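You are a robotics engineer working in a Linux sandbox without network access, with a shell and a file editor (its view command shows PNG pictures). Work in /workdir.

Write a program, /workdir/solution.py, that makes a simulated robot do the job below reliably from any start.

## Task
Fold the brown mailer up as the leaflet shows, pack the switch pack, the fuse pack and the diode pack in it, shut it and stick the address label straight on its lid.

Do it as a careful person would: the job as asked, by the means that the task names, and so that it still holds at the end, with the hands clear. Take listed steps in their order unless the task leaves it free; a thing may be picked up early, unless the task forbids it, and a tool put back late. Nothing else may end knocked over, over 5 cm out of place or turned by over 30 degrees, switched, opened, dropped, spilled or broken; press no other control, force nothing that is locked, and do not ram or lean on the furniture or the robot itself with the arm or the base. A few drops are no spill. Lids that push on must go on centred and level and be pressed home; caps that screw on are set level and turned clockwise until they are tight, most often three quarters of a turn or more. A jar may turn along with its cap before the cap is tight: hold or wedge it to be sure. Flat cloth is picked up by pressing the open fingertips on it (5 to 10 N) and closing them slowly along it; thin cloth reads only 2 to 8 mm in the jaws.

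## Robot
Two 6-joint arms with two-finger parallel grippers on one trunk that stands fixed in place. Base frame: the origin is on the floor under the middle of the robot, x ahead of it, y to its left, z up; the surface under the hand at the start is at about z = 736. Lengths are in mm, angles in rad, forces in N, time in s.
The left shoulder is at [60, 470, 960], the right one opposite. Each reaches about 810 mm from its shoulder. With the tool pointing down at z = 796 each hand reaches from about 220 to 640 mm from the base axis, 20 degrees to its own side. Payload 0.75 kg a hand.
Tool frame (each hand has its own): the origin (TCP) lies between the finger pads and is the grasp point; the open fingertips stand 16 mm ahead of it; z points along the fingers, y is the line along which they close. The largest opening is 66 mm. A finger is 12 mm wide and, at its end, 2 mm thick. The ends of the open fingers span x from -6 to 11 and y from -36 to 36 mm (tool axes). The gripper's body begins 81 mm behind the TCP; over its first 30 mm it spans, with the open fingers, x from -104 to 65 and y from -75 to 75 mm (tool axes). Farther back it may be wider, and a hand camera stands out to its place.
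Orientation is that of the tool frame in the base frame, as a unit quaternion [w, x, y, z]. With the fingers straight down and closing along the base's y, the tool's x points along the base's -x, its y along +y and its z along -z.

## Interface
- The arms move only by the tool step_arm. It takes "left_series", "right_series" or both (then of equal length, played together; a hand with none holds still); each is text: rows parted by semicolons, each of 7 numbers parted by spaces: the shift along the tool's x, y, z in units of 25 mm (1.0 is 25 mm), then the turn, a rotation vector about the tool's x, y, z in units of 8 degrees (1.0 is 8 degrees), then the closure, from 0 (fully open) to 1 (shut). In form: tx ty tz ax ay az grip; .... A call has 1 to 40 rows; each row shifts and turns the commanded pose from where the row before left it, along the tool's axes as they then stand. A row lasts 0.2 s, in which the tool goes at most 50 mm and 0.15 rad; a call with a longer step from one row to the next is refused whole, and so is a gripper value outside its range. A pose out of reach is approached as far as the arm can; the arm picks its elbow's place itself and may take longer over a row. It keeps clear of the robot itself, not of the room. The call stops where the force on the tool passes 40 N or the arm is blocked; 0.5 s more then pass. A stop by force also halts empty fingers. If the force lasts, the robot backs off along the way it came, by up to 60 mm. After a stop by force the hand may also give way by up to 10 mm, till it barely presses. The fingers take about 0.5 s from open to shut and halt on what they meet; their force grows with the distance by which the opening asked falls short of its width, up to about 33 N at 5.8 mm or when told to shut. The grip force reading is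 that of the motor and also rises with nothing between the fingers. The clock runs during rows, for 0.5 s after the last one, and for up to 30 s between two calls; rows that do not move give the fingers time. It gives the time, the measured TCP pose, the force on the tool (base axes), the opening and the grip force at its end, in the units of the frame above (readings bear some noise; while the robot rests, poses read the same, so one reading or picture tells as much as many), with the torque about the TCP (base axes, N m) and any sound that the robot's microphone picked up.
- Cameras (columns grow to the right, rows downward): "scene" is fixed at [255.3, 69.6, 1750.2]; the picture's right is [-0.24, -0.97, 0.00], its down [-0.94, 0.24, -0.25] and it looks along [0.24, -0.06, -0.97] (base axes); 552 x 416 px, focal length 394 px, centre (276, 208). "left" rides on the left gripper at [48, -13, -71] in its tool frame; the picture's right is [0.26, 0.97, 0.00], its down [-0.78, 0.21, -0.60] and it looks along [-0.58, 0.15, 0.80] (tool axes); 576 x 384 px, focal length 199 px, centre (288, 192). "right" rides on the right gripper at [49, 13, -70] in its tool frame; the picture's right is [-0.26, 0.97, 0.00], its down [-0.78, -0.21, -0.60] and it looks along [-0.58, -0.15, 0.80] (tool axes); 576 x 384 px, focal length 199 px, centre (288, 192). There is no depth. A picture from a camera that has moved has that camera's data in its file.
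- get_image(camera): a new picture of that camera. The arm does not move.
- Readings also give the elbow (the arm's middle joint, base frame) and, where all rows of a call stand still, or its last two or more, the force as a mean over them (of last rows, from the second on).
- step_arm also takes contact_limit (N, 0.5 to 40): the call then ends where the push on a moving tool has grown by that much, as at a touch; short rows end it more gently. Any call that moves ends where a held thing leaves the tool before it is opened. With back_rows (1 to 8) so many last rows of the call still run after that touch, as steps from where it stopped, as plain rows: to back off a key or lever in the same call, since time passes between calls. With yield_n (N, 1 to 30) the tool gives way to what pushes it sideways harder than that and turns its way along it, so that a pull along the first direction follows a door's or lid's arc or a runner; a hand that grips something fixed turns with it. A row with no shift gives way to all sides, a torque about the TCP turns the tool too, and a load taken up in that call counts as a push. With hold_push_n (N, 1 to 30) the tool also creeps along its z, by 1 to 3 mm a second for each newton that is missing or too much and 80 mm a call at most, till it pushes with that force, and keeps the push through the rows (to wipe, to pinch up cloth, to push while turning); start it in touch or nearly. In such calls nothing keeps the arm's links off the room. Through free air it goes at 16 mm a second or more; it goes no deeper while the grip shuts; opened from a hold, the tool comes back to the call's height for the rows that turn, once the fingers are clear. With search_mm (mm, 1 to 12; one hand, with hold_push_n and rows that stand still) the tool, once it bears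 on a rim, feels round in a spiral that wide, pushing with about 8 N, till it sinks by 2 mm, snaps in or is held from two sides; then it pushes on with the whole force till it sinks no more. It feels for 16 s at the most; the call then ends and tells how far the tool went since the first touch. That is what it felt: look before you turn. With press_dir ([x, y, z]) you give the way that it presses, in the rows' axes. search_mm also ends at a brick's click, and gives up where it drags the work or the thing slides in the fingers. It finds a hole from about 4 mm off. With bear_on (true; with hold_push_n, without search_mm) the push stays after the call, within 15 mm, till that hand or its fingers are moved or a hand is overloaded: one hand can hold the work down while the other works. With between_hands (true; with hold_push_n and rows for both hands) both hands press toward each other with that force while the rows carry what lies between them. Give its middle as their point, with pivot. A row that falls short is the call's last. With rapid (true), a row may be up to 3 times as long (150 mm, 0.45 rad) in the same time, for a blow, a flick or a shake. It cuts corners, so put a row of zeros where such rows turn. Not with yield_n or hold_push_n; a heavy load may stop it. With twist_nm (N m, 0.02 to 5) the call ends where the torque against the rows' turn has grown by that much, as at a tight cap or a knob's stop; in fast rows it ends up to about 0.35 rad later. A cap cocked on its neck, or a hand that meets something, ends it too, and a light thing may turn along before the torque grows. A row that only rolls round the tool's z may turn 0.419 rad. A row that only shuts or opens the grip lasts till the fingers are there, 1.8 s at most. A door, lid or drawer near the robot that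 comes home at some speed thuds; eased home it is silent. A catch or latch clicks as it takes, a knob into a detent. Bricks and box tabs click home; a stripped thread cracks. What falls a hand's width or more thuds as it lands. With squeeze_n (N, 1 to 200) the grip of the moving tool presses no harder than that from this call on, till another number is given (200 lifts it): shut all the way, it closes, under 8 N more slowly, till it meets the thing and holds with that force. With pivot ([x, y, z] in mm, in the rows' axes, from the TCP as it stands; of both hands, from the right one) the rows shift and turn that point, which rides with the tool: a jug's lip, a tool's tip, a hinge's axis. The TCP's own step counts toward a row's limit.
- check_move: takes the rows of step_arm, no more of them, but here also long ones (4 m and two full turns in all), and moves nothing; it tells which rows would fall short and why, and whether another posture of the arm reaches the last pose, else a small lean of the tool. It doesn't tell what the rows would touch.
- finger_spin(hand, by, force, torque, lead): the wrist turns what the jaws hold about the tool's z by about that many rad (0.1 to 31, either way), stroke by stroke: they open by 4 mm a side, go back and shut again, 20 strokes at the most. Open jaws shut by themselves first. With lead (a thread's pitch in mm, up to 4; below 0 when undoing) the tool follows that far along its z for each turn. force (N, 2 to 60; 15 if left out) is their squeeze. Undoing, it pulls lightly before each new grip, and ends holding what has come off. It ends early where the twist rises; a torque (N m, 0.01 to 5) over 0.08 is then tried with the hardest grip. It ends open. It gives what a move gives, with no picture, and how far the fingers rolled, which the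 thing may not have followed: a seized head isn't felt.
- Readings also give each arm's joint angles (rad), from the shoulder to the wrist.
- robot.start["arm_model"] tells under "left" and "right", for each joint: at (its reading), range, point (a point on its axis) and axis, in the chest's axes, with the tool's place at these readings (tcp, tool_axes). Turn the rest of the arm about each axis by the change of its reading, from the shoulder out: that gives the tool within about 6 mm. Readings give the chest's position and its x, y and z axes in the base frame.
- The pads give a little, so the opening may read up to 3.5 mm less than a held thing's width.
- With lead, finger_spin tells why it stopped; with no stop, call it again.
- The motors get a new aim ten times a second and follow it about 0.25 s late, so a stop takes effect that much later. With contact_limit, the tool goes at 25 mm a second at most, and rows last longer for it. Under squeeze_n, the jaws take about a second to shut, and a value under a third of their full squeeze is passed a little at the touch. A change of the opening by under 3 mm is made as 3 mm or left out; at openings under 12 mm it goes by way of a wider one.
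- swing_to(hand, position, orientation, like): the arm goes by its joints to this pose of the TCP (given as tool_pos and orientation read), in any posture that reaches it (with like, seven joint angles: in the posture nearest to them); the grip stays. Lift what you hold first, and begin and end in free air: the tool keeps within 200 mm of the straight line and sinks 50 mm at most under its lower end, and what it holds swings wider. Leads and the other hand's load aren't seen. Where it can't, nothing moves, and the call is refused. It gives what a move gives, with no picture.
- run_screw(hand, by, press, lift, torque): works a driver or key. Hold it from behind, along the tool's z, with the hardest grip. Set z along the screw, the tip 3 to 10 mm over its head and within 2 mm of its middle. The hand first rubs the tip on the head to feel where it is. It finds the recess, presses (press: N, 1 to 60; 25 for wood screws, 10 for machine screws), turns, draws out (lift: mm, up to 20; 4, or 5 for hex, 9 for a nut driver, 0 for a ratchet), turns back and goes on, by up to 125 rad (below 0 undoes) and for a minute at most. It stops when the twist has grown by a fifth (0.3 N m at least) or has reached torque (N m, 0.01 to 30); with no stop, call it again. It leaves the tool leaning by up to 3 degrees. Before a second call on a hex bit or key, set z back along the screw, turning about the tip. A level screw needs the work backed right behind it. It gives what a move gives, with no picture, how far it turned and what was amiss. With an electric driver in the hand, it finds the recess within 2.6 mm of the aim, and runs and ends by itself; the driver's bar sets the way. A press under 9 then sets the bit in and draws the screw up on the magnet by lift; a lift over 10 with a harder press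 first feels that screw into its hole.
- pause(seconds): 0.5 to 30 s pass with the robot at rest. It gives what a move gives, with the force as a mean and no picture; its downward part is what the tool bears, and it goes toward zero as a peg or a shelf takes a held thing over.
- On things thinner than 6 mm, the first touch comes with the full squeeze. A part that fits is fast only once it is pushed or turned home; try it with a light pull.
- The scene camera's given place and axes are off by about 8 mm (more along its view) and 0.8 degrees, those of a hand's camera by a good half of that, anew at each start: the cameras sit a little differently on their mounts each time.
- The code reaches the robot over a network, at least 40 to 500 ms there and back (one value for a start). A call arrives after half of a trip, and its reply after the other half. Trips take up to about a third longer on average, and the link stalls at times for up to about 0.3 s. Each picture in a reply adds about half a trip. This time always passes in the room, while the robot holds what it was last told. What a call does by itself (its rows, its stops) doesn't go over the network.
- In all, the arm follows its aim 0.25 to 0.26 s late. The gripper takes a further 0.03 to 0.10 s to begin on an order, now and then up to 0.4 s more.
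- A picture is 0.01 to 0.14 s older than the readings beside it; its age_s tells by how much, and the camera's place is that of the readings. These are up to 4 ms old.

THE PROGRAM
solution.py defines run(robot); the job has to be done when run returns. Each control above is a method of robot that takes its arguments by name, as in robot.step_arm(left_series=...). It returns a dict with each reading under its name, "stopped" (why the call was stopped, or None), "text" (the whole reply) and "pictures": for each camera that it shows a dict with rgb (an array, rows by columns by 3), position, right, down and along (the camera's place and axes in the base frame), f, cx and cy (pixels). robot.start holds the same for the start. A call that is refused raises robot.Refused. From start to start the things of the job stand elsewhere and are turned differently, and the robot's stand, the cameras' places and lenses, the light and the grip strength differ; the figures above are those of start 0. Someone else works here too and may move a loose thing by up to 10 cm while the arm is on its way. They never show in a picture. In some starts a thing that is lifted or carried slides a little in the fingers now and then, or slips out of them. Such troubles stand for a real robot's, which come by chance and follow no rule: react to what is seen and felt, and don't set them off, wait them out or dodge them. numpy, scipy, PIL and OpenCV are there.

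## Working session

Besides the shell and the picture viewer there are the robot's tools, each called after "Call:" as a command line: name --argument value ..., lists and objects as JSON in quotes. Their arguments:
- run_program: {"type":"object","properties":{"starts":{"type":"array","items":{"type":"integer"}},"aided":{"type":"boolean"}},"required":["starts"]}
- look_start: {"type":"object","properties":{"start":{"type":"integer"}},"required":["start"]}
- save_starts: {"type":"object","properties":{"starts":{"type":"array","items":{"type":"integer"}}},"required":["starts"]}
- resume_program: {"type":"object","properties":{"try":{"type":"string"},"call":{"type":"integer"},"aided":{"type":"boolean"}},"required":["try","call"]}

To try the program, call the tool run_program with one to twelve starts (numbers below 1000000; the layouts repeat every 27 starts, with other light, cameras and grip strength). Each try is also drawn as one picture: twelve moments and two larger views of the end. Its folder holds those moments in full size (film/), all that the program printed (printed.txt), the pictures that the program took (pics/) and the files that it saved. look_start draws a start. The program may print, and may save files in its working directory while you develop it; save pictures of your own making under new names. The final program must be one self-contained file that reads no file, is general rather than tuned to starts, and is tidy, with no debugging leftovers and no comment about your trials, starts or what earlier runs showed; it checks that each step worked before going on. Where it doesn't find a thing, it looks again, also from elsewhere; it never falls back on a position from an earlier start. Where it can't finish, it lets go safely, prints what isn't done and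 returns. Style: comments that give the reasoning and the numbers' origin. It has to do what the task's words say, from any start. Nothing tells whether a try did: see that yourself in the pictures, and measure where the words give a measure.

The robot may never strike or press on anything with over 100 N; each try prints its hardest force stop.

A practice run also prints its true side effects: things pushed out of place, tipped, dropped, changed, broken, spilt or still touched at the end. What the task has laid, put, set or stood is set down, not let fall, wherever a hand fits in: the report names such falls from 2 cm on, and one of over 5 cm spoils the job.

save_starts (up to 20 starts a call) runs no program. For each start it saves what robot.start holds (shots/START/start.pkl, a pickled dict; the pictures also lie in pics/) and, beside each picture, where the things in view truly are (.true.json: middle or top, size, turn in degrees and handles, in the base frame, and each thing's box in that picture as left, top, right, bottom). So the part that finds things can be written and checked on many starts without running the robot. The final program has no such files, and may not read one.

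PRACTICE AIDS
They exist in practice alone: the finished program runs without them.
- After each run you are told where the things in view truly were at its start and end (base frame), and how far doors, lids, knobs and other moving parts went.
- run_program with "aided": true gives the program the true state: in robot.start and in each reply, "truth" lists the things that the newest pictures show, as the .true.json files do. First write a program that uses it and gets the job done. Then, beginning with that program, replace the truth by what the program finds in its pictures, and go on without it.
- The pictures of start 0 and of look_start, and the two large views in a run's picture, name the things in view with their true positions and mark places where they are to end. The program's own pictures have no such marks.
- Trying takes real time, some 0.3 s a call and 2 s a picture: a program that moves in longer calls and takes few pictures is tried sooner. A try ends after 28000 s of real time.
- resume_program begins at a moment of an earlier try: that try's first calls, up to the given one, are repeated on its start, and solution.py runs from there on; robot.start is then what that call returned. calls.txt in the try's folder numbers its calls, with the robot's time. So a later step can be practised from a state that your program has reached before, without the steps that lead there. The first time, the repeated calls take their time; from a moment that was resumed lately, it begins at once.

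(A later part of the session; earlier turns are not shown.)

View /workdir/v/s.png

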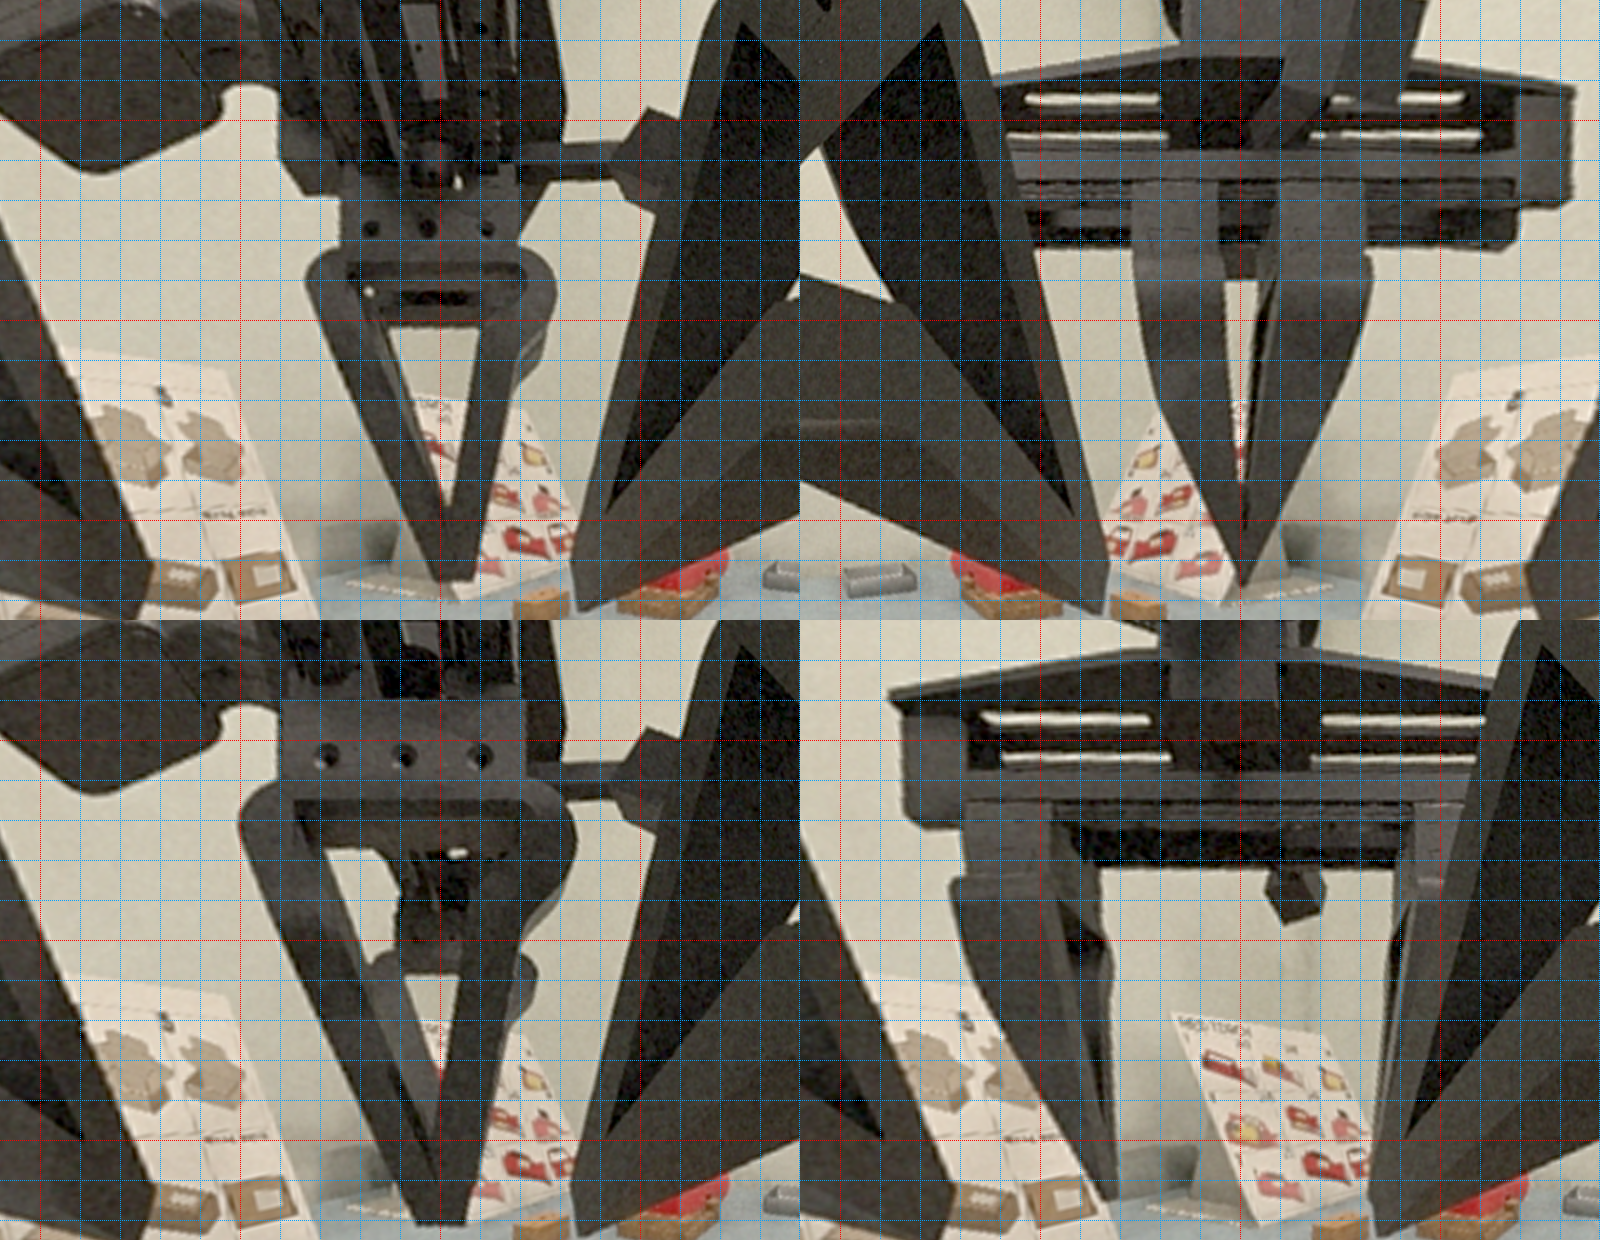

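```bash
cd /workdir
cat > dev/mot.py <<'E'
from base import *
TIP=np.array([3.7,0,15.5])
def wrap(a): return (a+np.pi)%(2*np.pi)-np.pi
def ikn(h,p,R,near):
    q=ik(h,p,R)
    if q is None: return None
    C=[q,q*[1,1,1,1,-1,1]+[0,0,0,np.pi,0,np.pi]]
    C=[near+wrap(c-near) for c in C]
    return min(C,key=lambda c:abs(c-near).sum())
class Arm:
    def __init__(s,b,h,x=None):
        s.b=b; s.h=h; s.x=np.zeros(24) if x is None else x
        s.q=s.read(); s.dir=np.zeros(6); s.g=b.grip[h]
        s.lag=np.array([[-2,-26,-6,-2,-3,-2],[2,10,6,2,3,2]])*1e-3
    def read(s):
        j=np.array(s.b.last[s.h+'_joint angles']); m=1 if s.h=='right' else -1
        q=np.array([m*j[0],j[1]+.19596,j[3]-.19596,m*j[4],j[5],m*j[6]])
        k=ikn(s.h,*s.b.pose(s.h),q)
        return q if k is None or abs(k-q).max()>.01 else (q+k)/2
    def pose(s,q=None):
        q=s.read() if q is None else q
        p,R=fk(s.h,q+s.x[:6]); B=rv(s.x[12:15]); return B@(p-SH[s.h])+SH[s.h]+s.x[15:18]*300,B@R
    def tip(s,at=TIP): p,R=s.pose(); return p+R@at
    def solve(s,p,R,near):
        B=rv(s.x[12:15]); q=ikn(s.h,B.T@(p-SH[s.h]-s.x[15:18]*300)+SH[s.h],B.T@R,near+s.x[:6])
        if q is None: raise RuntimeError(f'{s.h} unreachable {p}')
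        return q-s.x[:6]
    def line(s,way,at=TIP,v=20,w=.1,q=None):
        """way: list of (point,R[,g]); point 'at' of the tool follows straight lines"""
        q=s.q if q is None else q; g=s.g; out=[]
        p0,R0=s.pose(q); p0=p0+R0@at
        for wp in way:
            p1=p0 if wp[0] is None else np.asarray(wp[0],float); R1=R0 if len(wp)<2 or wp[1] is None else wp[1]; g=wp[2] if len(wp)>2 else g
            d=logR(R0.T@R1); n=int(max(1,np.ceil(np.linalg.norm(p1-p0)/v),np.ceil(np.linalg.norm(d)/w)))
            for i in range(1,n+1):
                R=R0@rv(d*i/n); q=s.solve(p0+(p1-p0)*i/n-R@at,R,q); out.append((q,g))
            p0,R0=p1,R1
        return out
    def joint(s,p,R,g=None,at=TIP):
        q1=s.solve(np.asarray(p,float)-R@at,R,s.q); C=[wrap(q1),wrap((q1+s.x[:6])*[1,1,1,1,-1,1]+[0,0,0,np.pi,0,np.pi]-s.x[:6])]
        q1=min(C,key=lambda c:abs(c-s.q).max()+10*(max(abs(c[3]),abs(c[5]))>2.9)+2*(c[4]*s.q[4]<0))
        return s.toq(q1,g)
    def toq(s,q1,g=None):
        for n in range(1,300):
            P=[fk(s.h,s.q+(q1-s.q)*i/n) for i in range(n+1)]
            if all(np.linalg.norm(a[0]-c[0])<28 and np.linalg.norm(logR(a[1].T@c[1]))<.11 for a,c in zip(P,P[1:])) and abs(q1-s.q).max()/n<.2: break
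        return [(s.q+(q1-s.q)*i/n,s.g if g is None else g) for i in range(1,n+1)]
    def rows(s,path):
        out=[]
        for q,g in path:
            s.dir=np.clip(s.dir+(q-s.q)/.001,-1,1); s.q=q; s.g=g
            out.append(fk(s.h,q+s.lag.mean(0)+s.dir*(s.lag[1]-s.lag[0])/2)+(g,))
        return out
    def run(s,path,hold=1,**kw):
        return s.b.play({s.h:s.rows(path+path[-1:]*hold)},**kw)
    def learn(s):
        m=s.read(); e=ikn(s.h,*s.b.cmd[s.h],m)-m
        if abs(m[4])<.25: e[[3,5]]=0
        for j in range(6):
            if abs(s.dir[j])>.9: s.lag[int(s.dir[j]>0),j]=e[j]
    def settle(s,tol=.8,at=TIP,n=4):
        goal=s.q; p,R=s.pose(goal); t=p+R@at
        for i in range(n):
            s.learn(); err=s.tip(at)-t
            if np.linalg.norm(err)<tol: break
            m=s.read(); s.q=np.where(abs(goal-m)>[.0012,.0012,.0015,.006,.004,.01],m,goal); s.run([(goal,s.g)])
        return s.tip(at)-t
    def go(s,*way,at=TIP,v=20,w=.1,hold=1,**kw): return s.run(s.line(way,at,v,w),hold,**kw)
SHORT={'front wall':'F','back wall':'B','right front ear':'RFe','right back ear':'RBe','left front ear':'LFe','left back ear':'LBe','right outer wall':'Ro','right wall top':'Rt','right inner wall':'Ri','left outer wall':'Lo','left wall top':'Lt','left inner wall':'Li','lid':'lid','right lid wing':'Rw','left lid wing':'Lw','tuck flap':'tuck'}
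def tstr(T):
    T={t['name']:t for t in T} if isinstance(T,list) else T; m=T.get('brown mailer')
    return (f"M{[int(v) for v in m['centre']]}/{m['yaw']:.0f}/{m['tilt']:.0f} " if m else '')+' '.join(f"{v}{T['brown mailer '+k]['now']:.0f}" for k,v in SHORT.items() if 'brown mailer '+k in T)
E
python3 - <<'E'
import re
s=open('/workdir/dev/base.py').read()
s=s.replace("""        n=max(len(p) for p in paths.values())
""","""        n=max(len(p) for p in paths.values()); new={h:[] for h in paths}
        for i in range(n):
            A={h:(new[h][-1][:2] if new[h] else s.cmd[h]) for h in paths}; B={h:p[min(i,len(p)-1)] for h,p in paths.items()}
            k=max(int(max(np.linalg.norm(A[h][0]-B[h][0])/49,np.linalg.norm(logR(A[h][1].T@B[h][1]))/.148))+1 for h in paths)
            for h in paths: new[h]+=[(A[h][0]+(B[h][0]-A[h][0])*j/k,A[h][1]@rv(logR(A[h][1].T@B[h][1])*j/k),B[h][2]) for j in range(1,k+1)]
        paths=new; n=max(len(p) for p in paths.values())
""")
open('/workdir/dev/base.py','w').write(s)
import pickle
D=pickle.load(open('/workdir/dev/cal1.pkl','rb')); print([d['w'] for d in D[7,'right']][:7],[d['w'] for d in D[2,'left']][:7])
E
cat > solution.py <<'E'
import sys; sys.path.insert(0,'/workdir/dev')
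from mot import *
def run(robot):
    b=Bot(robot); CAL=pickle.load(open('/workdir/dev/cal4.pkl','rb'))
    L,R=[Arm(b,h,CAL[7,h][0]) for h in('left','right')]
    Rm=Rz(-96); pm=np.array([351,-141,740.5]); M=lambda *p:pm+Rm@np.array(p,float); inv=lambda p:Rm.T@(p-pm)
    def rep(t,a=R,at=TIP,cam=None):
        if cam: b.look(cam)
        print(b.n,t,inv(a.tip(at)),np.round(b.last[a.h+'_wrist_force']),tstr(b.truth if cam else b.last['truth']))
    try:
        el=np.radians(32); F=np.array([3.7,33,15.5])
        Rs=Rm@frame([-np.cos(el),0,-np.sin(el)],[0,-1,0]); print(Rs[:,1])
        if Rs[2,1]>0: F[1]=-33
        R.run(R.joint(M(235,25,60),Rs,0,F)); print(R.q,R.settle(at=F))
        RL=frame([.25,-.5,-1],[-1,0,0])
        L.run(L.joint(M(-55,0,40),RL,1)); L.go((M(-55,0,12),)); print(L.q,L.settle())
        for z in(6,4,2,0,-3,-6): L.go((M(-55,0,z),)); rep(z,L)
        R.go((M(225,25,8),),at=F); print(R.settle(at=F)); b.look('scene')
        for z in(4,2,0,-2,-3): R.go((M(225,25,z),),at=F); rep(z,R,F)
        for x in(218,214,210,205,200,190): R.go((M(x,25,-3),),at=F,v=2); rep(x,R,F,'right')
        R.go((M(185,25,20),),at=F,v=4); rep('up',R,F,'right'); b.look('left')
    finally: b.save()
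E
```

```text
[33.0, 65.9, 65.9, 65.9, 65.9, 33.0, 65.9] [33.0, 66.0, 66.0, 66.0, 66.0, 33.0, 66.0]
```

Call:
run_program --starts '[7]' --aided true

```text
start 7: the program ran to its end; ended at 57 s after 41 calls; force stops 1, the hardest at 40 N; side effects: none; picture: runs/007_start7/film.png
truly, at the start (base frame, mm): brown mailer middle [351.0, -141.0, 742.0], turned -96.0 degrees; switch pack middle [277.0, 38.0, 749.0], turned -58.0 degrees; brown mailer inside top [355.0, -141.0, 744.0], turned -96.0 degrees; fuse pack middle [323.0, 204.0, 749.0], turned -1.0 degrees; diode pack middle [436.0, 105.0, 749.0], turned -26.0 degrees; address label middle [576.0, 47.0, 816.0], turned -91.0 degrees; brown mailer right outer wall middle [339.0, -255.0, 742.0], turned to -0.0 degrees (shut 90.0, open 0.0); brown mailer right back ear middle [422.0, -252.0, 742.0], turned to 0.0 degrees (shut 90.0, open 0.0); brown mailer right wall top middle [336.0, -290.0, 742.0], turned to -0.0 degrees (shut 90.0, open 0.0); brown mailer back wall middle [434.0, -150.0, 742.0], turned to -0.0 degrees (shut 90.0, open 0.0); brown mailer right front ear middle [259.0, -234.0, 742.0], turned to -0.0 degrees (shut 90.0, open 0.0); brown mailer front wall middle [269.0, -132.0, 742.0], turned to 0.0 degrees (shut 90.0, open 0.0); brown mailer right inner wall middle [332.0, -324.0, 742.0], turned to -0.0 degrees (shut 90.0, open 0.0); brown mailer left inner wall middle [371.0, 42.0, 742.0], turned to -0.0 degrees (shut 90.0, open 0.0); brown mailer right lid wing middle [505.0, -253.0, 742.0], turned to 0.0 degrees (shut 90.0, open 0.0); brown mailer lid middle [515.0, -158.0, 742.0], turned to -0.0 degrees (shut 90.0, open 0.0)
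truly, at the end (base frame, mm): brown mailer middle [359.0, -128.0, 743.0], turned -94.0 degrees; switch pack middle [277.0, 40.0, 749.0], turned -58.0 degrees; brown mailer inside top [363.0, -129.0, 744.0], turned -94.0 degrees; fuse pack middle [323.0, 204.0, 749.0], turned -1.0 degrees; diode pack middle [436.0, 105.0, 749.0], turned -26.0 degrees; address label middle [576.0, 47.0, 816.0], turned -91.0 degrees; brown mailer right inner wall middle [345.0, -312.0, 743.0], turned to 0.0 degrees (shut 90.0, open 0.0); brown mailer left outer wall middle [368.0, -14.0, 743.0], turned to 0.0 degrees (shut 90.0, open 0.0); brown mailer right wall top middle [348.0, -278.0, 743.0], turned to 0.0 degrees (shut 90.0, open 0.0); brown mailer front wall middle [277.0, -122.0, 743.0], turned to 0.0 degrees (shut 90.0, open 0.0); brown mailer back wall middle [442.0, -135.0, 743.0], turned to -0.0 degrees (shut 90.0, open 0.0); brown mailer left front ear middle [286.0, -20.0, 743.0], turned to 0.0 degrees (shut 90.0, open 0.0); brown mailer left back ear middle [448.0, -32.0, 743.0], turned to 0.0 degrees (shut 90.0, open 0.0); brown mailer left wall top middle [371.0, 21.0, 743.0], turned to 0.0 degrees (shut 90.0, open 0.0); brown mailer right outer wall middle [351.0, -243.0, 743.0], turned to 0.0 degrees (shut 90.0, open 0.0); brown mailer right back ear middle [433.0, -237.0, 743.0], turned to 0.0 degrees (shut 90.0, open 0.0)
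truly, parts that move: brown mailer right outer wall turns from 90 (shut) to 0 (open) degrees: -0 at the start, -0 to -0 on the way, 0 at the end; brown mailer right back ear turns from 90 (shut) to 0 (open) degrees: 0 at the start, 0 to 0 on the way, 0 at the end; brown mailer right wall top turns from 90 (shut) to 0 (open) degrees: -0 at the start, -0 to -0 on the way, 0 at the end; brown mailer back wall turns from 90 (shut) to 0 (open) degrees: -0 at the start, -0 to -0 on the way, -0 at the end; brown mailer right front ear turns from 90 (shut) to 0 (open) degrees: -0 at the start, -0 to -0 on the way, -0 at the end; brown mailer front wall turns from 90 (shut) to 0 (open) degrees: 0 at the start, 0 to 0 on the way, 0 at the end; brown mailer right inner wall turns from 90 (shut) to 0 (open) degrees: -0 at the start, -0 to -0 on the way, 0 at the end; brown mailer left inner wall turns from 90 (shut) to 0 (open) degrees: -0 at the start, -0 to -0 on the way, -0 at the end
[0.1 0.5 0.8]
[-0.2  0.6  2.2  1.1  1.1 -1.2] [ 1.2 -0.8  0.1]
[-1.1  1.1  1.  -0.   0.5 -1.1] [-1.1  0.2 -0.9]
12 6 [-53.8  -0.2   8.8] [-4.  9.  7.] M[352, -143, 742]/-96/0 F0 B-0 LFe0 LBe0 Ro0 Rt-0 Ri-0 Lo0 Lt-0 Li-0
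13 4 [-53.1   0.5   9.4] [-4.  8.  7.] M[353, -143, 742]/-96/0 F0 B-0 LFe0 LBe0 Ro0 Rt-0 Ri-0 Lo0 Lt-0 Li-0
14 2 [-52.9   0.7   8.7] [-4.  8.  8.] M[353, -143, 742]/-96/0 F0 B0 LFe0 LBe0 Ro0 Rt0 Ri-0 Lo0 Lt-0 Li-0
15 0 [-51.7   1.5   8.9] [-4.  7.  8.] M[353, -144, 742]/-96/0 F0 B-0 LFe0 LBe0 Ro0 Rt0 Ri-0 Lo0 Lt-0 Li-0
16 -3 [-51.    2.    9.1] [-7. 13. 13.] M[354, -145, 742]/-96/0 F0 B0 LFe0 LBe0 Ro0 Rt0 Ri-0 Lo0 Lt-0 Li-0
17 -6 [-49.9   2.8   9. ] [-7. 14. 14.] M[355, -146, 742]/-96/0 F0 B0 LFe0 LBe0 Ro0 Rt0 Ri-0 Lo0 Lt-0 Li-0
[ 0.  -0.4 -0.5]
22 4 [224.9  25.8   5.7] [-3.  0.  7.] M[355, -146, 742]/-96/0 F0 B0 LFe0 LBe0 Ro-0 Rt0 Ri-0 Lo0 Lt-0 Li-0
23 2 [224.6  24.6   3.9] [-6.  0.  8.] M[355, -146, 742]/-96/0 F0 B0 LFe0 LBe0 Ro-0 Rt0 Ri-0 Lo0 Lt-0 Li-0
24 0 [225.1  25.1   3.2] [-9. -1. 16.] M[355, -146, 742]/-96/0 F0 B0 LFe0 LBe0 Ro-0 Rt0 Ri-0 Lo0 Lt-0 Li-0
25 -2 [225.3  25.1   3. ] [-11.  -4.  20.] M[355, -146, 742]/-96/0 F0 B0 LFe0 LBe0 Ro-0 Rt0 Ri-0 Lo0 Lt-0 Li-0
26 -3 [225.3  25.    2.8] [-10.  -5.  22.] M[355, -146, 742]/-96/0 F0 B0 LFe0 LBe0 Ro-0 Rt0 Ri-0 Lo0 Lt-0 Li-0
28 218 [225.2  25.6   2.9] [-13. -19.  24.] M[355, -147, 742]/-96/0 F0 B0 LFe0 LBe0 Ro-0 Rt0 Ri-0 Lo0 Lt-0 Li-0
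STOP 29 stopped in row 3 (right hand): the force on the tool passed its limit at 40 N (the readings are from after the stop); the commanded pose is now the measured one
30 214 [223.7  26.1   3.2] [-1. -2.  3.] M[355, -147, 742]/-96/0 F0 B-0 LFe0 LBe0 Ro0 Rt0 Ri-0 Lo0 Lt-0 Li-0
32 210 [223.4  26.8   3.4] [ -0. -10.   5.] M[355, -147, 742]/-96/0 F0 B-0 LFe0 LBe0 Ro0 Rt0 Ri-0 Lo0 Lt-0 Li-0
34 205 [217.9  30.    4.3] [-1. -6.  2.] M[357, -145, 742]/-94/0 F0 B-0 LFe0 LBe0 Ro0 Rt0 Ri-0 Lo0 Lt-0 Li-0
36 200 [214.   30.5   4.1] [ 0. -6.  0.] M[358, -140, 742]/-94/0 F0 B-0 LFe0 LBe0 Ro0 Rt0 Ri0 Lo0 Lt-0 Li-0
38 190 [201.5  30.1   4.3] [ 2. -2. -0.] M[359, -129, 743]/-94/0 F0 B-0 RBe0 LFe0 LBe0 Ro0 Rt0 Ri0 Lo0 Lt0
40 up [195.1  30.2  27.3] [  7.  -0. -10.] M[359, -128, 743]/-94/0 F0 B-0 RBe0 LFe0 LBe0 Ro0 Rt0 Ri0 Lo0 Lt0
```

```bash
cd /workdir; cat > dev/cal5.py <<'E'
import sys; sys.path.insert(0,'/workdir/dev')
from base import *
import cv2
CAL=pickle.load(open('/workdir/dev/cal4.pkl','rb')); rows=[]
for s in(7,2):
    L=[e for e in pickle.load(open(f'/workdir/runs/005_start{s}/log.pkl','rb')) if 'cam' in e]
    for h in('right','left'):
        x,Rc,pc=CAL[s,h]; row=[]
        for w in(66,33):
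            E=[e for e in L if e['cam']==h and abs(e['read'][h+'_gripper_width']-w)<2]; pic=E[0]['pic']
            im=np.mean([e['pic']['rgb'] for e in E],0); im=(255*(im/255)**.6).astype(np.uint8)
            for sg in(-1,1):
                X=np.array([[-1,sg*w/2,15.5],[8.5,sg*w/2,15.5]]); c=(X-pc)@Rc; u=c[:,:2]/c[:,2:]*pic['f']+[pic['cx'],pic['cy']]
                o=u.mean(0).round().astype(int)-22; t=cv2.resize(im[o[1]:o[1]+44,o[0]:o[0]+44],None,fx=6,fy=6,interpolation=cv2.INTER_CUBIC)
                for k in u: cv2.circle(t,tuple(((k-o)*6).astype(int).tolist()),3,(255,0,0),-1)
                row.append(t)
        rows.append(np.hstack(row)); print(s,h,pic['f'])
cv2.imwrite('/workdir/v/s.png',np.vstack(rows)[...,::-1])
E
python3 dev/cal5.py;  python3 -c "
import sys; sys.path.insert(0,'dev')
from sheet import *
sheet(sorted(glob.glob('runs/007_start7/pics/*.png'))[-4:],'v/s2.png',2,1)"
```

```text
7 right 199.0
7 left 199.0
2 right 199.0
2 left 199.0
```

View /workdir/v/s.png

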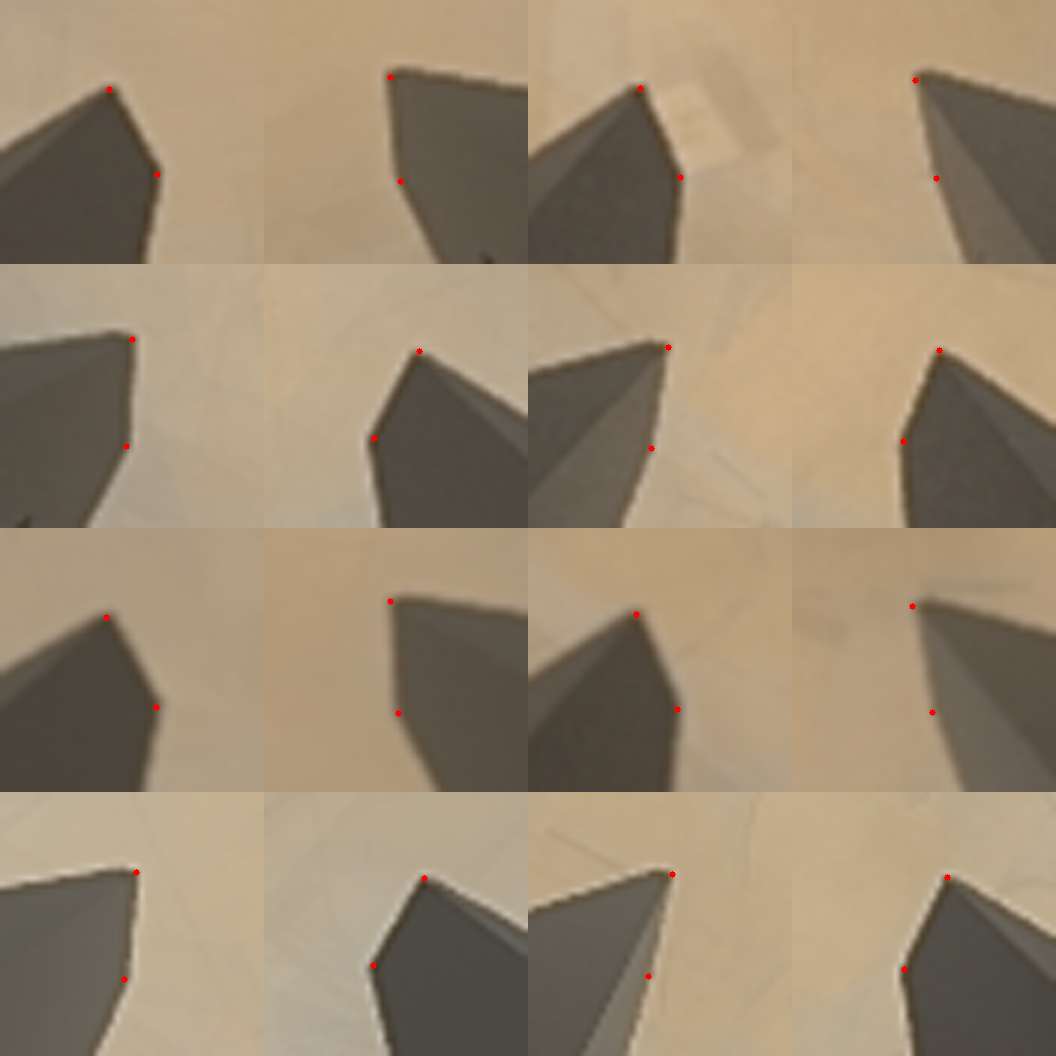

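View /workdir/v/s2.png

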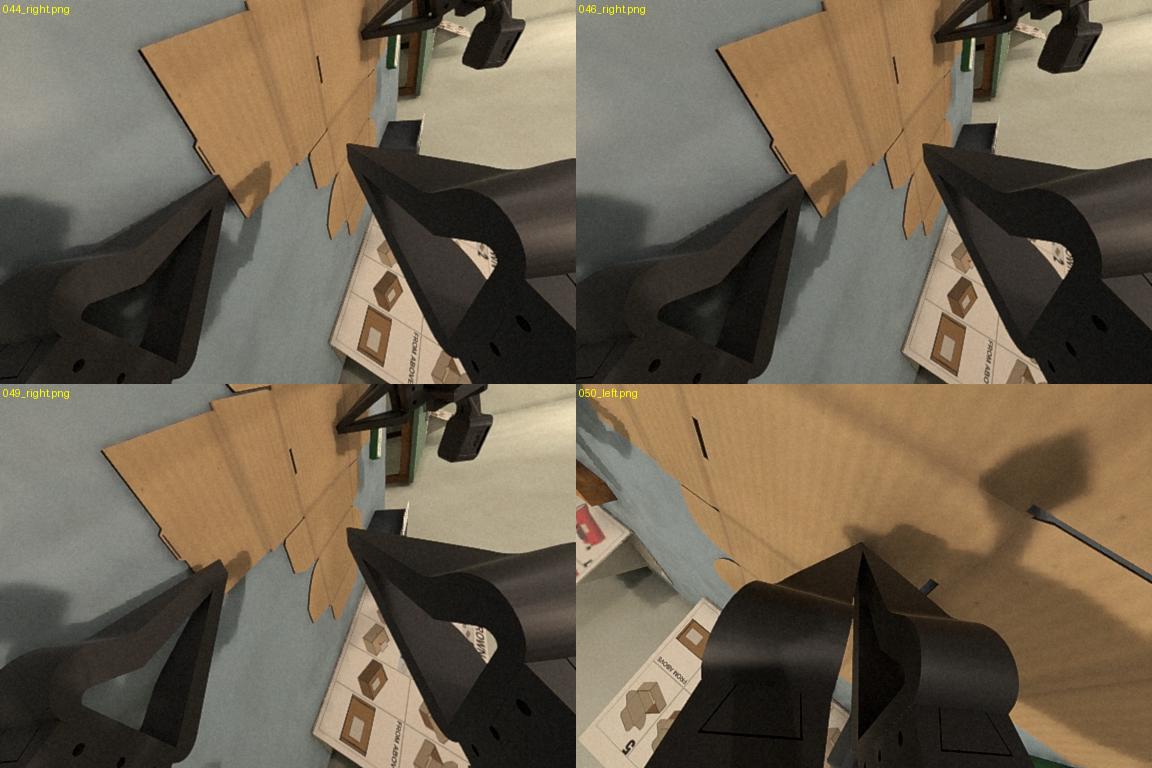

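```bash
cd /workdir; python3 - <<'E'
s=open('/workdir/dev/base.py').read()
s=s.replace("""if s.last['stopped']: print('STOP',s.n,s.last['stopped']); return False""","""if s.last['stopped']:
                print('STOP',s.n,s.last['stopped'][:110])
                for h in s.cmd: s.cmd[h]=s.pose(h)
                for a in s.arms: a.q=a.read(); a.dir*=0
                return False
            for l in s.last['text'].split('\\n'):
                if 'sound' in l or 'heard' in l or 'short' in l: print('  >>',s.n,l[:150])""").replace("s.n=0\n","s.n=0; s.arms=[]\n")
open('/workdir/dev/base.py','w').write(s)
s=open('/workdir/dev/mot.py').read()
s=s.replace("s.b=b; s.h=h;","b.arms.append(s); s.b=b; s.h=h;")
open('/workdir/dev/mot.py','w').write(s)
E
cat > solution.py <<'E'
import sys; sys.path.insert(0,'/workdir/dev')
from mot import *
def run(robot):
    b=Bot(robot); CAL=pickle.load(open('/workdir/dev/cal4.pkl','rb'))
    L,R=[Arm(b,h,CAL[7,h][0]) for h in('left','right')]
    Rm=Rz(-96); pm=np.array([351,-141,740.5]); M=lambda *p:pm+Rm@np.array(p,float); inv=lambda p:Rm.T@(p-pm)
    try:
        C=CAL[7,'right'][2]
        el=np.radians(42); Rs=Rm@frame([-np.cos(el),0,-np.sin(el)],[0,0,-1])
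        R.run(R.joint(M(300,0,70),Rm@frame([-1,0,-.6],[0,0,-1]),0,C)); R.go((M(245,20,22),),at=C); R.settle(at=C); b.look('right')
        R.go((M(235,-20,16),),at=C); R.settle(at=C); b.look('right'); R.go((M(260,0,80),),at=C)
        for A,pts in((R,[(170,-75,0),(170,0,0),(0,0,0),(0,160,0)]),(L,[(-170,-75,0),(-170,0,0),(-100,0,.2),(-55,0,.55)])):
            for x,y,t in pts:
                RL=frame([.5*t,-t,-1],[-1,-.5 if A is L else .5,0])
                A.run(A.joint(M(x,y,40),RL,1)); A.go((M(x,y,14),)); A.settle(); o=[]
                for z in(10,8,6,4,2,0,-2,-4):
                    A.go((M(x,y,z),)); o.append('%.1f/%.0f'%(inv(A.tip())[2],b.last[A.h+'_wrist_force'][2]))
                b.look(A.h); print(A.h,x,y,*o,inv(A.tip())[:2]-[x,y],tstr(b.truth)[:24]); A.go((M(x,y,40),))
            A.go((M(x*2.5+100,0,140),))
    finally: b.save()
E
```

```text
(no output)
```

Call:
run_program --starts '[7]' --aided true

```text
start 7: the program ran to its end; ended at 205 s after 143 calls; force stops 3, the hardest at 59 N; side effects: none; picture: runs/008_start7/film.png
truly, at the start (base frame, mm): brown mailer middle [351.0, -141.0, 742.0], turned -96.0 degrees; switch pack middle [277.0, 38.0, 749.0], turned -58.0 degrees; brown mailer inside top [355.0, -141.0, 744.0], turned -96.0 degrees; fuse pack middle [323.0, 204.0, 749.0], turned -1.0 degrees; diode pack middle [436.0, 105.0, 749.0], turned -26.0 degrees; address label middle [576.0, 47.0, 816.0], turned -91.0 degrees; brown mailer right outer wall middle [339.0, -255.0, 742.0], turned to -0.0 degrees (shut 90.0, open 0.0); brown mailer right back ear middle [422.0, -252.0, 742.0], turned to 0.0 degrees (shut 90.0, open 0.0); brown mailer right wall top middle [336.0, -290.0, 742.0],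 turned to -0.0 degrees (shut 90.0, open 0.0); brown mailer back wall middle [434.0, -150.0, 742.0], turned to -0.0 degrees (shut 90.0, open 0.0); brown mailer right front ear middle [259.0, -234.0, 742.0], turned to -0.0 degrees (shut 90.0, open 0.0); brown mailer front wall middle [269.0, -132.0, 742.0], turned to 0.0 degrees (shut 90.0, open 0.0); brown mailer right inner wall middle [332.0, -324.0, 742.0], turned to -0.0 degrees (shut 90.0, open 0.0); brown mailer left inner wall middle [371.0, 42.0, 742.0], turned to -0.0 degrees (shut 90.0, open 0.0); brown mailer right lid wing middle [505.0, -253.0, 742.0], turned to 0.0 degrees (shut 90.0, open 0.0); brown mailer lid middle [515.0, -158.0, 742.0], turned to -0.0 degrees (shut 90.0, open 0.0)
truly, at the end (base frame, mm): brown mailer middle [361.0, -162.0, 743.0], turned -97.0 degrees; switch pack middle [279.0, 32.0, 749.0], turned -58.0 degrees; brown mailer inside top [365.0, -163.0, 744.0], turned -97.0 degrees; fuse pack middle [323.0, 204.0, 749.0], turned -1.0 degrees; diode pack middle [436.0, 105.0, 749.0], turned -26.0 degrees; address label middle [576.0, 47.0, 816.0], turned -91.0 degrees; brown mailer right outer wall middle [347.0, -276.0, 743.0], turned to 0.0 degrees (shut 90.0, open 0.0); brown mailer left outer wall middle [374.0, -48.0, 743.0], turned to 0.0 degrees (shut 90.0, open 0.0); brown mailer right wall top middle [343.0, -311.0, 743.0], turned to -0.2 degrees (shut 90.0, open 0.0); brown mailer left front ear middle [292.0, -51.0, 743.0], turned to 0.0 degrees (shut 90.0, open 0.0); brown mailer right front ear middle [268.0, -254.0, 743.0], turned to 0.0 degrees (shut 90.0, open 0.0); brown mailer right inner wall middle [339.0, -345.0, 743.0], turned to 0.2 degrees (shut 90.0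, open 0.0); brown mailer front wall middle [279.0, -152.0, 743.0], turned to 0.0 degrees (shut 90.0, open 0.0); brown mailer right back ear middle [430.0, -274.0, 743.0], turned to 0.0 degrees (shut 90.0, open 0.0); brown mailer left back ear middle [454.0, -70.0, 743.0], turned to 0.0 degrees (shut 90.0, open 0.0); brown mailer left inner wall middle [383.0, 20.0, 743.0], turned to 0.2 degrees (shut 90.0, open 0.0)
truly, parts that move: brown mailer right outer wall turns from 90 (shut) to 0 (open) degrees: -0 at the start, -0 to -0 on the way, 0 at the end; brown mailer right back ear turns from 90 (shut) to 0 (open) degrees: 0 at the start, 0 to 0 on the way, 0 at the end; brown mailer right wall top turns from 90 (shut) to 0 (open) degrees: -0 at the start, -0.2 to -0 on the way, -0.2 at the end; brown mailer back wall turns from 90 (shut) to 0 (open) degrees: -0 at the start, -0 to -0 on the way, -0 at the end; brown mailer right front ear turns from 90 (shut) to 0 (open) degrees: -0 at the start, -0 to -0 on the way, 0 at the end; brown mailer front wall turns from 90 (shut) to 0 (open) degrees: 0 at the start, 0 to 0 on the way, 0 at the end; brown mailer right inner wall turns from 90 (shut) to 0 (open) degrees: -0 at the start, -0 to 0.3 on the way, 0.2 at the end; brown mailer left inner wall turns from 90 (shut) to 0 (open) degrees: -0 at the start, -0 to 0.3 on the way, 0.2 at the end
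  >> 9 right hand out of reach, approached as far as the arm can: row 1 (row 1: joint 6 at its end (1 is at the shoulder); short by 8.0 mm and 0.017 rad)
  >> 12 right hand out of reach, approached as far as the arm can: row 1 (row 1: joint 6 at its end (1 is at the shoulder); short by 12.0 mm and 0.017 rad)
right 170 -75 10.6/6 9.2/6 7.5/6 4.6/6 3.2/6 2.8/14 2.8/26 2.8/31 [ 8.  10.2] M[351, -141, 742]/-96/0 
right 170 0 10.2/5 7.9/5 6.7/6 5.5/10 5.5/18 5.5/22 5.5/27 5.5/33 [ 0.4 -0.1] M[352, -141, 743]/-96/0 
right 0 0 11.3/4 8.1/5 6.2/4 5.9/6 5.9/12 6.0/15 6.0/18 6.0/21 [-0.3  0.4] M[352, -140, 742]/-96/0 
right 0 160 27.2/4 24.2/3 20.9/4 19.9/4 15.8/3 15.0/4 14.5/4 12.3/5 [-12.9  15.8] M[349, -145, 743]/-96/0 
STOP 91 stopped in row 2 (left hand): the force on the tool passed its limit at 40 N (the readings are from after the 
STOP 92 stopped in row 3 (left hand): the force on the tool passed its limit at 53 N (the readings are from after the 
STOP 93 stopped in row 3 (left hand): the force on the tool passed its limit at 59 N (the readings are from after the 
left -170 -75 19.6/33 19.4/38 19.8/36 19.8/36 19.6/36 20.3/0 21.2/1 20.2/1 [8.5 5.6] M[349, -145, 743]/-96/0 
left -170 0 7.3/18 7.3/21 7.3/22 7.3/24 7.3/26 7.4/26 7.4/28 7.3/28 [4.  1.7] M[354, -152, 743]/-97/0 
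left -100 0 7.9/6 8.0/7 7.7/9 7.8/11 7.8/13 7.9/15 7.9/16 8.2/17 [3.8 3. ] M[359, -159, 743]/-97/0 
left -55 0 9.1/6 9.4/7 8.8/7 8.5/10 8.4/10 8.7/10 8.8/12 8.5/14 [3.1 2.6] M[361, -163, 742]/-97/0
```

```bash
cd /workdir; python3 -c "
import sys; sys.path.insert(0,'dev')
from sheet import *
f=sorted(glob.glob('runs/008_start7/pics/*.png'))[3:]
sheet([f[0],f[1],f[2],f[4]],'v/s.png',2,1.3)"
```

```text
(no output)
```

View /workdir/v/s.png

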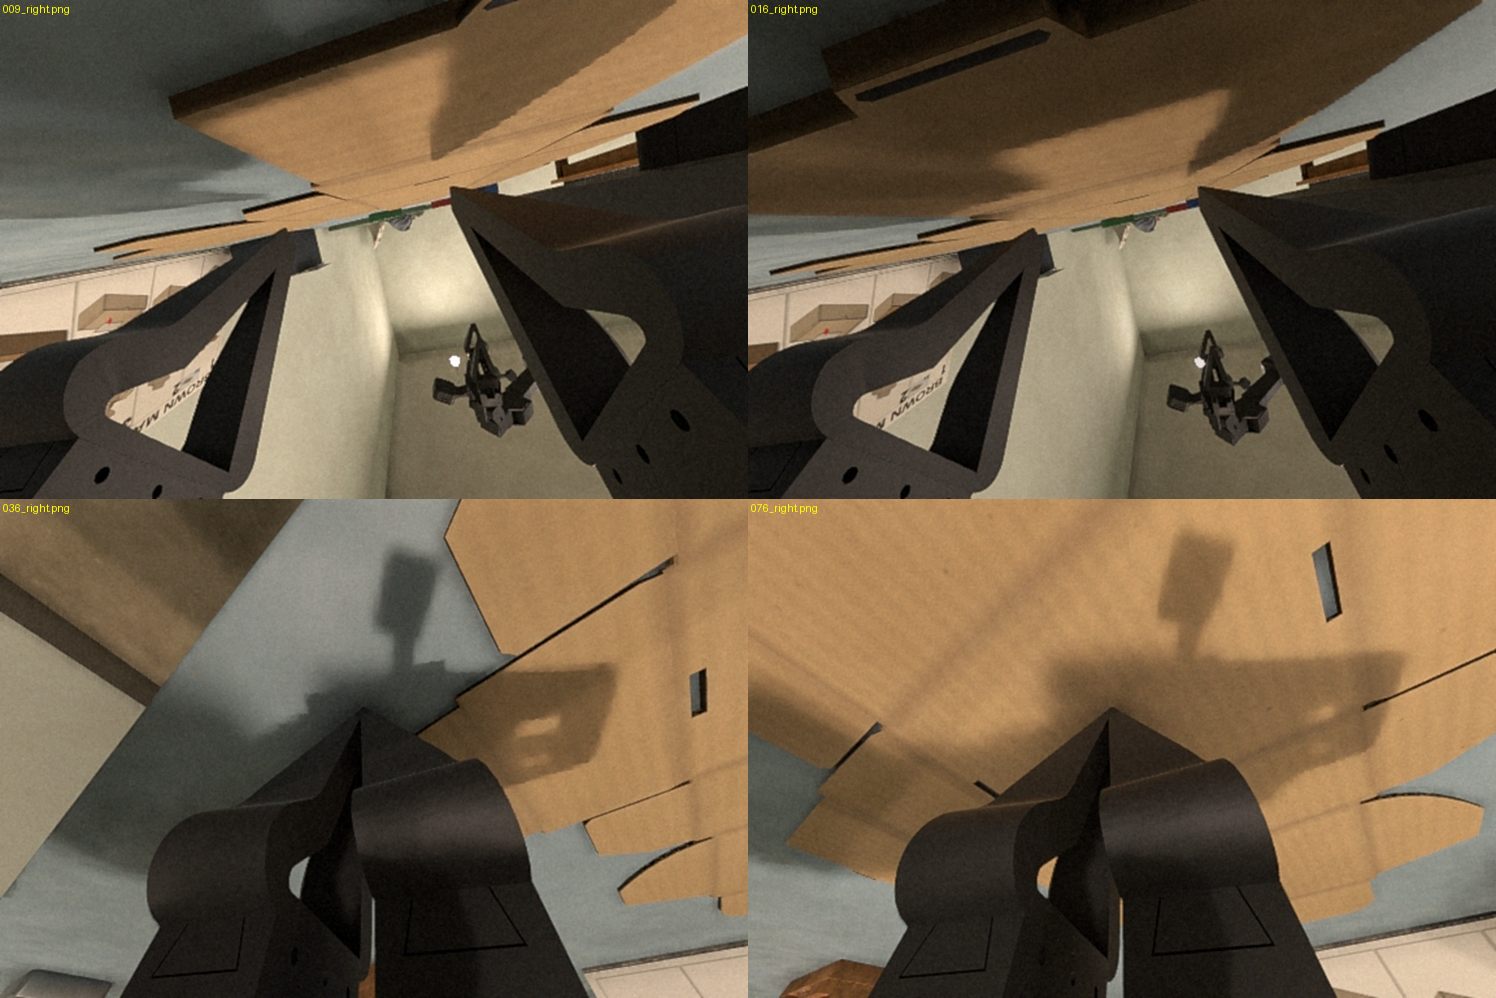

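```bash
cd /workdir; python3 - <<'E'
import sys; sys.path.insert(0,'/workdir/dev')
from mot import *
np.set_printoptions(precision=2)
def get(run,h):
    o={}
    for e in pickle.load(open(f'runs/{run}/log.pkl','rb')):
        if 'cam' in e: continue
        rd=e['read']; q=ik(h,np.array(rd[h+'_tool_pos']),q2R(rd[h+'_orientation'])); c=ik(h,*e['cmd'][h])
        p,R,P,A=fk(h,q,True); F=np.array(rd[h+'_wrist_force']); M=np.array(rd[h+'_ft_torque'])
        o[e['n']]=(wrap(c-q)*1000,np.array([A[j]@(np.cross(p-P[j],F)/1000+M) for j in range(6)]),F,M,p)
    return o
for run,h,pairs in(('006_start7','right',[(83,91),(85,90)]),('007_start7','right',[(23,26),(26,28)]),('008_start7','right',[(36,41),(37,41),(52,57),(23,26)]),('008_start7','left',[(101,108),(117,124)])):
    o=get(run,h)
    for a,c in pairs:
        if a in o and c in o:
            d=[y-x for x,y in zip(o[a],o[c])]; print(run[:3],h,'de',d[0].round(),'tau',d[1],'F',d[2].round(),'dp',d[4])
E
```

```text
006 right de [  1.  38.  -3.  -2. -21.   2.] tau [ 0.03 -8.03  0.94  0.08  3.11  0.02] F [-12. -10.  27.] dp [ 2.3  1.7 -0.5]
006 right de [  1.  24.  -2.  -3. -12.   4.] tau [ 0.43 -6.23  0.55  0.13  2.27 -0.02] F [-9. -6. 20.] dp [ 1.5  1.1 -0.2]
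007 right de [ 6. 12. -3.  5. -8. -9.] tau [-1.14 -3.07  0.75 -0.38  1.14  0.28] F [-4. -5. 15.] dp [ 0.4 -1.  -0.8]
008 right de [ -2.  44.  -1.   3. -14.  -5.] tau [-0.34 -4.96  1.89 -0.1   2.5  -0.02] F [-10.  -7.  23.] dp [-0.9 -0.1 -8.3]
008 right de [ -1.  10.  -0.   2. -10.  -1.] tau [-0.35 -3.1   0.1   0.06  0.97  0.1 ] F [-3. -3. 13.] dp [-0.1  0.3 -4.8]
008 right de [-2. 49. -3.  1. -7. -4.] tau [ 0.18 -6.24 -0.91 -0.    1.95 -0.03] F [-4. -4. 18.] dp [ 1.   1.8 -7. ]
008 right de [ 1.  4. -1.  1. -7. -2.] tau [-0.25 -1.65  0.44 -0.07  0.72 -0.01] F [-2. -2.  9.] dp [-0.2 -0.6 -4.9]
008 left de [ -1.  43.  -8.   2. -12.   1.] tau [-0.17 -7.18  1.52 -0.01  4.46  0.09] F [-12.  17.  22.] dp [ 1.2 -1.6 -0.2]
008 left de [ -1.  63.  10.  -1. -17.   1.] tau [ 0.1  -6.22  5.07  0.09  6.76  0.02] F [-19.  32.  24.] dp [ 1.7 -2.  -8.3]
```

```bash
cd /workdir
python3 - <<'E'
s=open('/workdir/dev/mot.py').read()
s=s.replace("""            out.append(fk(s.h,q+s.lag.mean(0)+s.dir*(s.lag[1]-s.lag[0])/2)+(g,))""","""            p,R,P,A=fk(s.h,q,True); t=p+R@s.at; ff=np.array([a@np.cross(t-o,s.F) for o,a in zip(P,A)])/1000/KP
            out.append(fk(s.h,q+ff+s.lag.mean(0)+s.dir*(s.lag[1]-s.lag[0])/2)+(g,))""")
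s=s.replace("s.g=b.grip[h]","s.g=b.grip[h]; s.F=np.zeros(3); s.at=TIP")
s=s.replace("class Arm:","KP=np.array([170,250,230,70,150,25.]); LAG=np.array([[-2,-26,-6,-2,-3,-2],[2,10,6,2,3,2]])*1e-3\nclass Arm:")
s=s.replace("s.lag[int(s.dir[j]>0),j]=e[j]","k=int(s.dir[j]>0); s.lag[k,j]=np.clip(e[j],LAG[k,j]-.016,LAG[k,j]+.016)")
s=s.replace("        return q-s.x[:6]\n","        return q-s.x[:6]\n")
s=s.replace("        for q,g in path:\n","        for q,g in path:\n            if max(abs(q[3]),abs(q[5]))>3.02 or not -1.8<q[4]<2.15 or q[1]>1.39 or q[2]>2.88: raise RuntimeError(f'{s.h} joint limit {q}')\n")
s+='''
class Exp:
    def __init__(s,robot,st=7,dz=(3.9,2.8)):
        s.b=b=Bot(robot); CAL=pickle.load(open('/workdir/dev/cal4.pkl','rb'))
        s.L,s.R=[Arm(b,h,CAL[st,h][0]) for h in('left','right')]; s.L.x[17]-=dz[0]/300; s.R.x[17]-=dz[1]/300
        s.Rm=Rz(-96); s.pm=np.array([351,-141,740.5]); s.T={}
    def M(s,*p): return s.pm+s.Rm@np.array(p,float)
    def inv(s,p): return s.Rm.T@(p-s.pm)
    def upd(s,cam='scene'):
        s.b.look(cam); m=s.b.truth['brown mailer']; s.pm[:2]=m['centre'][:2]; s.Rm=Rz(m['yaw'])
    def rep(s,t,a=None,at=TIP,cam=None,only=None):
        b=s.b; a=a or s.R
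        if cam: b.look(cam)
        w=tstr(b.truth if cam else b.last['truth']).replace(', ',',').split()
        print(b.n,t,s.inv(a.tip(at)),np.round(s.Rm.T@b.last[a.h+'_wrist_force']).astype(int),*[v for v in w if v[0]=='M' or not v.endswith(('-0','F0','B0','e0','o0','t0','i0','d0','w0','k0'))])
'''
open('/workdir/dev/mot.py','w').write(s)
E
cat > solution.py <<'E'
import sys; sys.path.insert(0,'/workdir/dev')
from mot import *
def run(robot):
    e=Exp(robot); b,L,R,M,rep=e.b,e.L,e.R,e.M,e.rep
    try:
        el=np.radians(30); F=np.array([3.7,-33,15.5]); R.at=F
        Rs=e.Rm@frame([-np.cos(el),0,-np.sin(el)],[0,-1,0])
        R.run(R.joint(M(235,25,60),Rs,0,F)); R.go((M(222,25,6),),at=F); R.settle(at=F)
        RL=frame([.25,-.5,-1],[-1,0,0])
        L.run(L.joint(M(-55,0,50),RL,1)); L.go((M(-55,0,20),)); L.settle()
        L.go((M(-55,0,4),),v=5); L.F=np.array([0,0,-8.]); L.go((None,)); rep('L',L)
        R.go((M(222,25,0),),at=F,v=3); R.F=np.array([0,0,-3.]); R.go((None,)); rep('R',R,F,'right')
        for x in(4,8,12,16,22,30): L.go((M(-55+x,0,4),),v=2); rep(x,L); rep(x,R,F,'right')
    finally: b.save()
E
```

```text
(no output)
```

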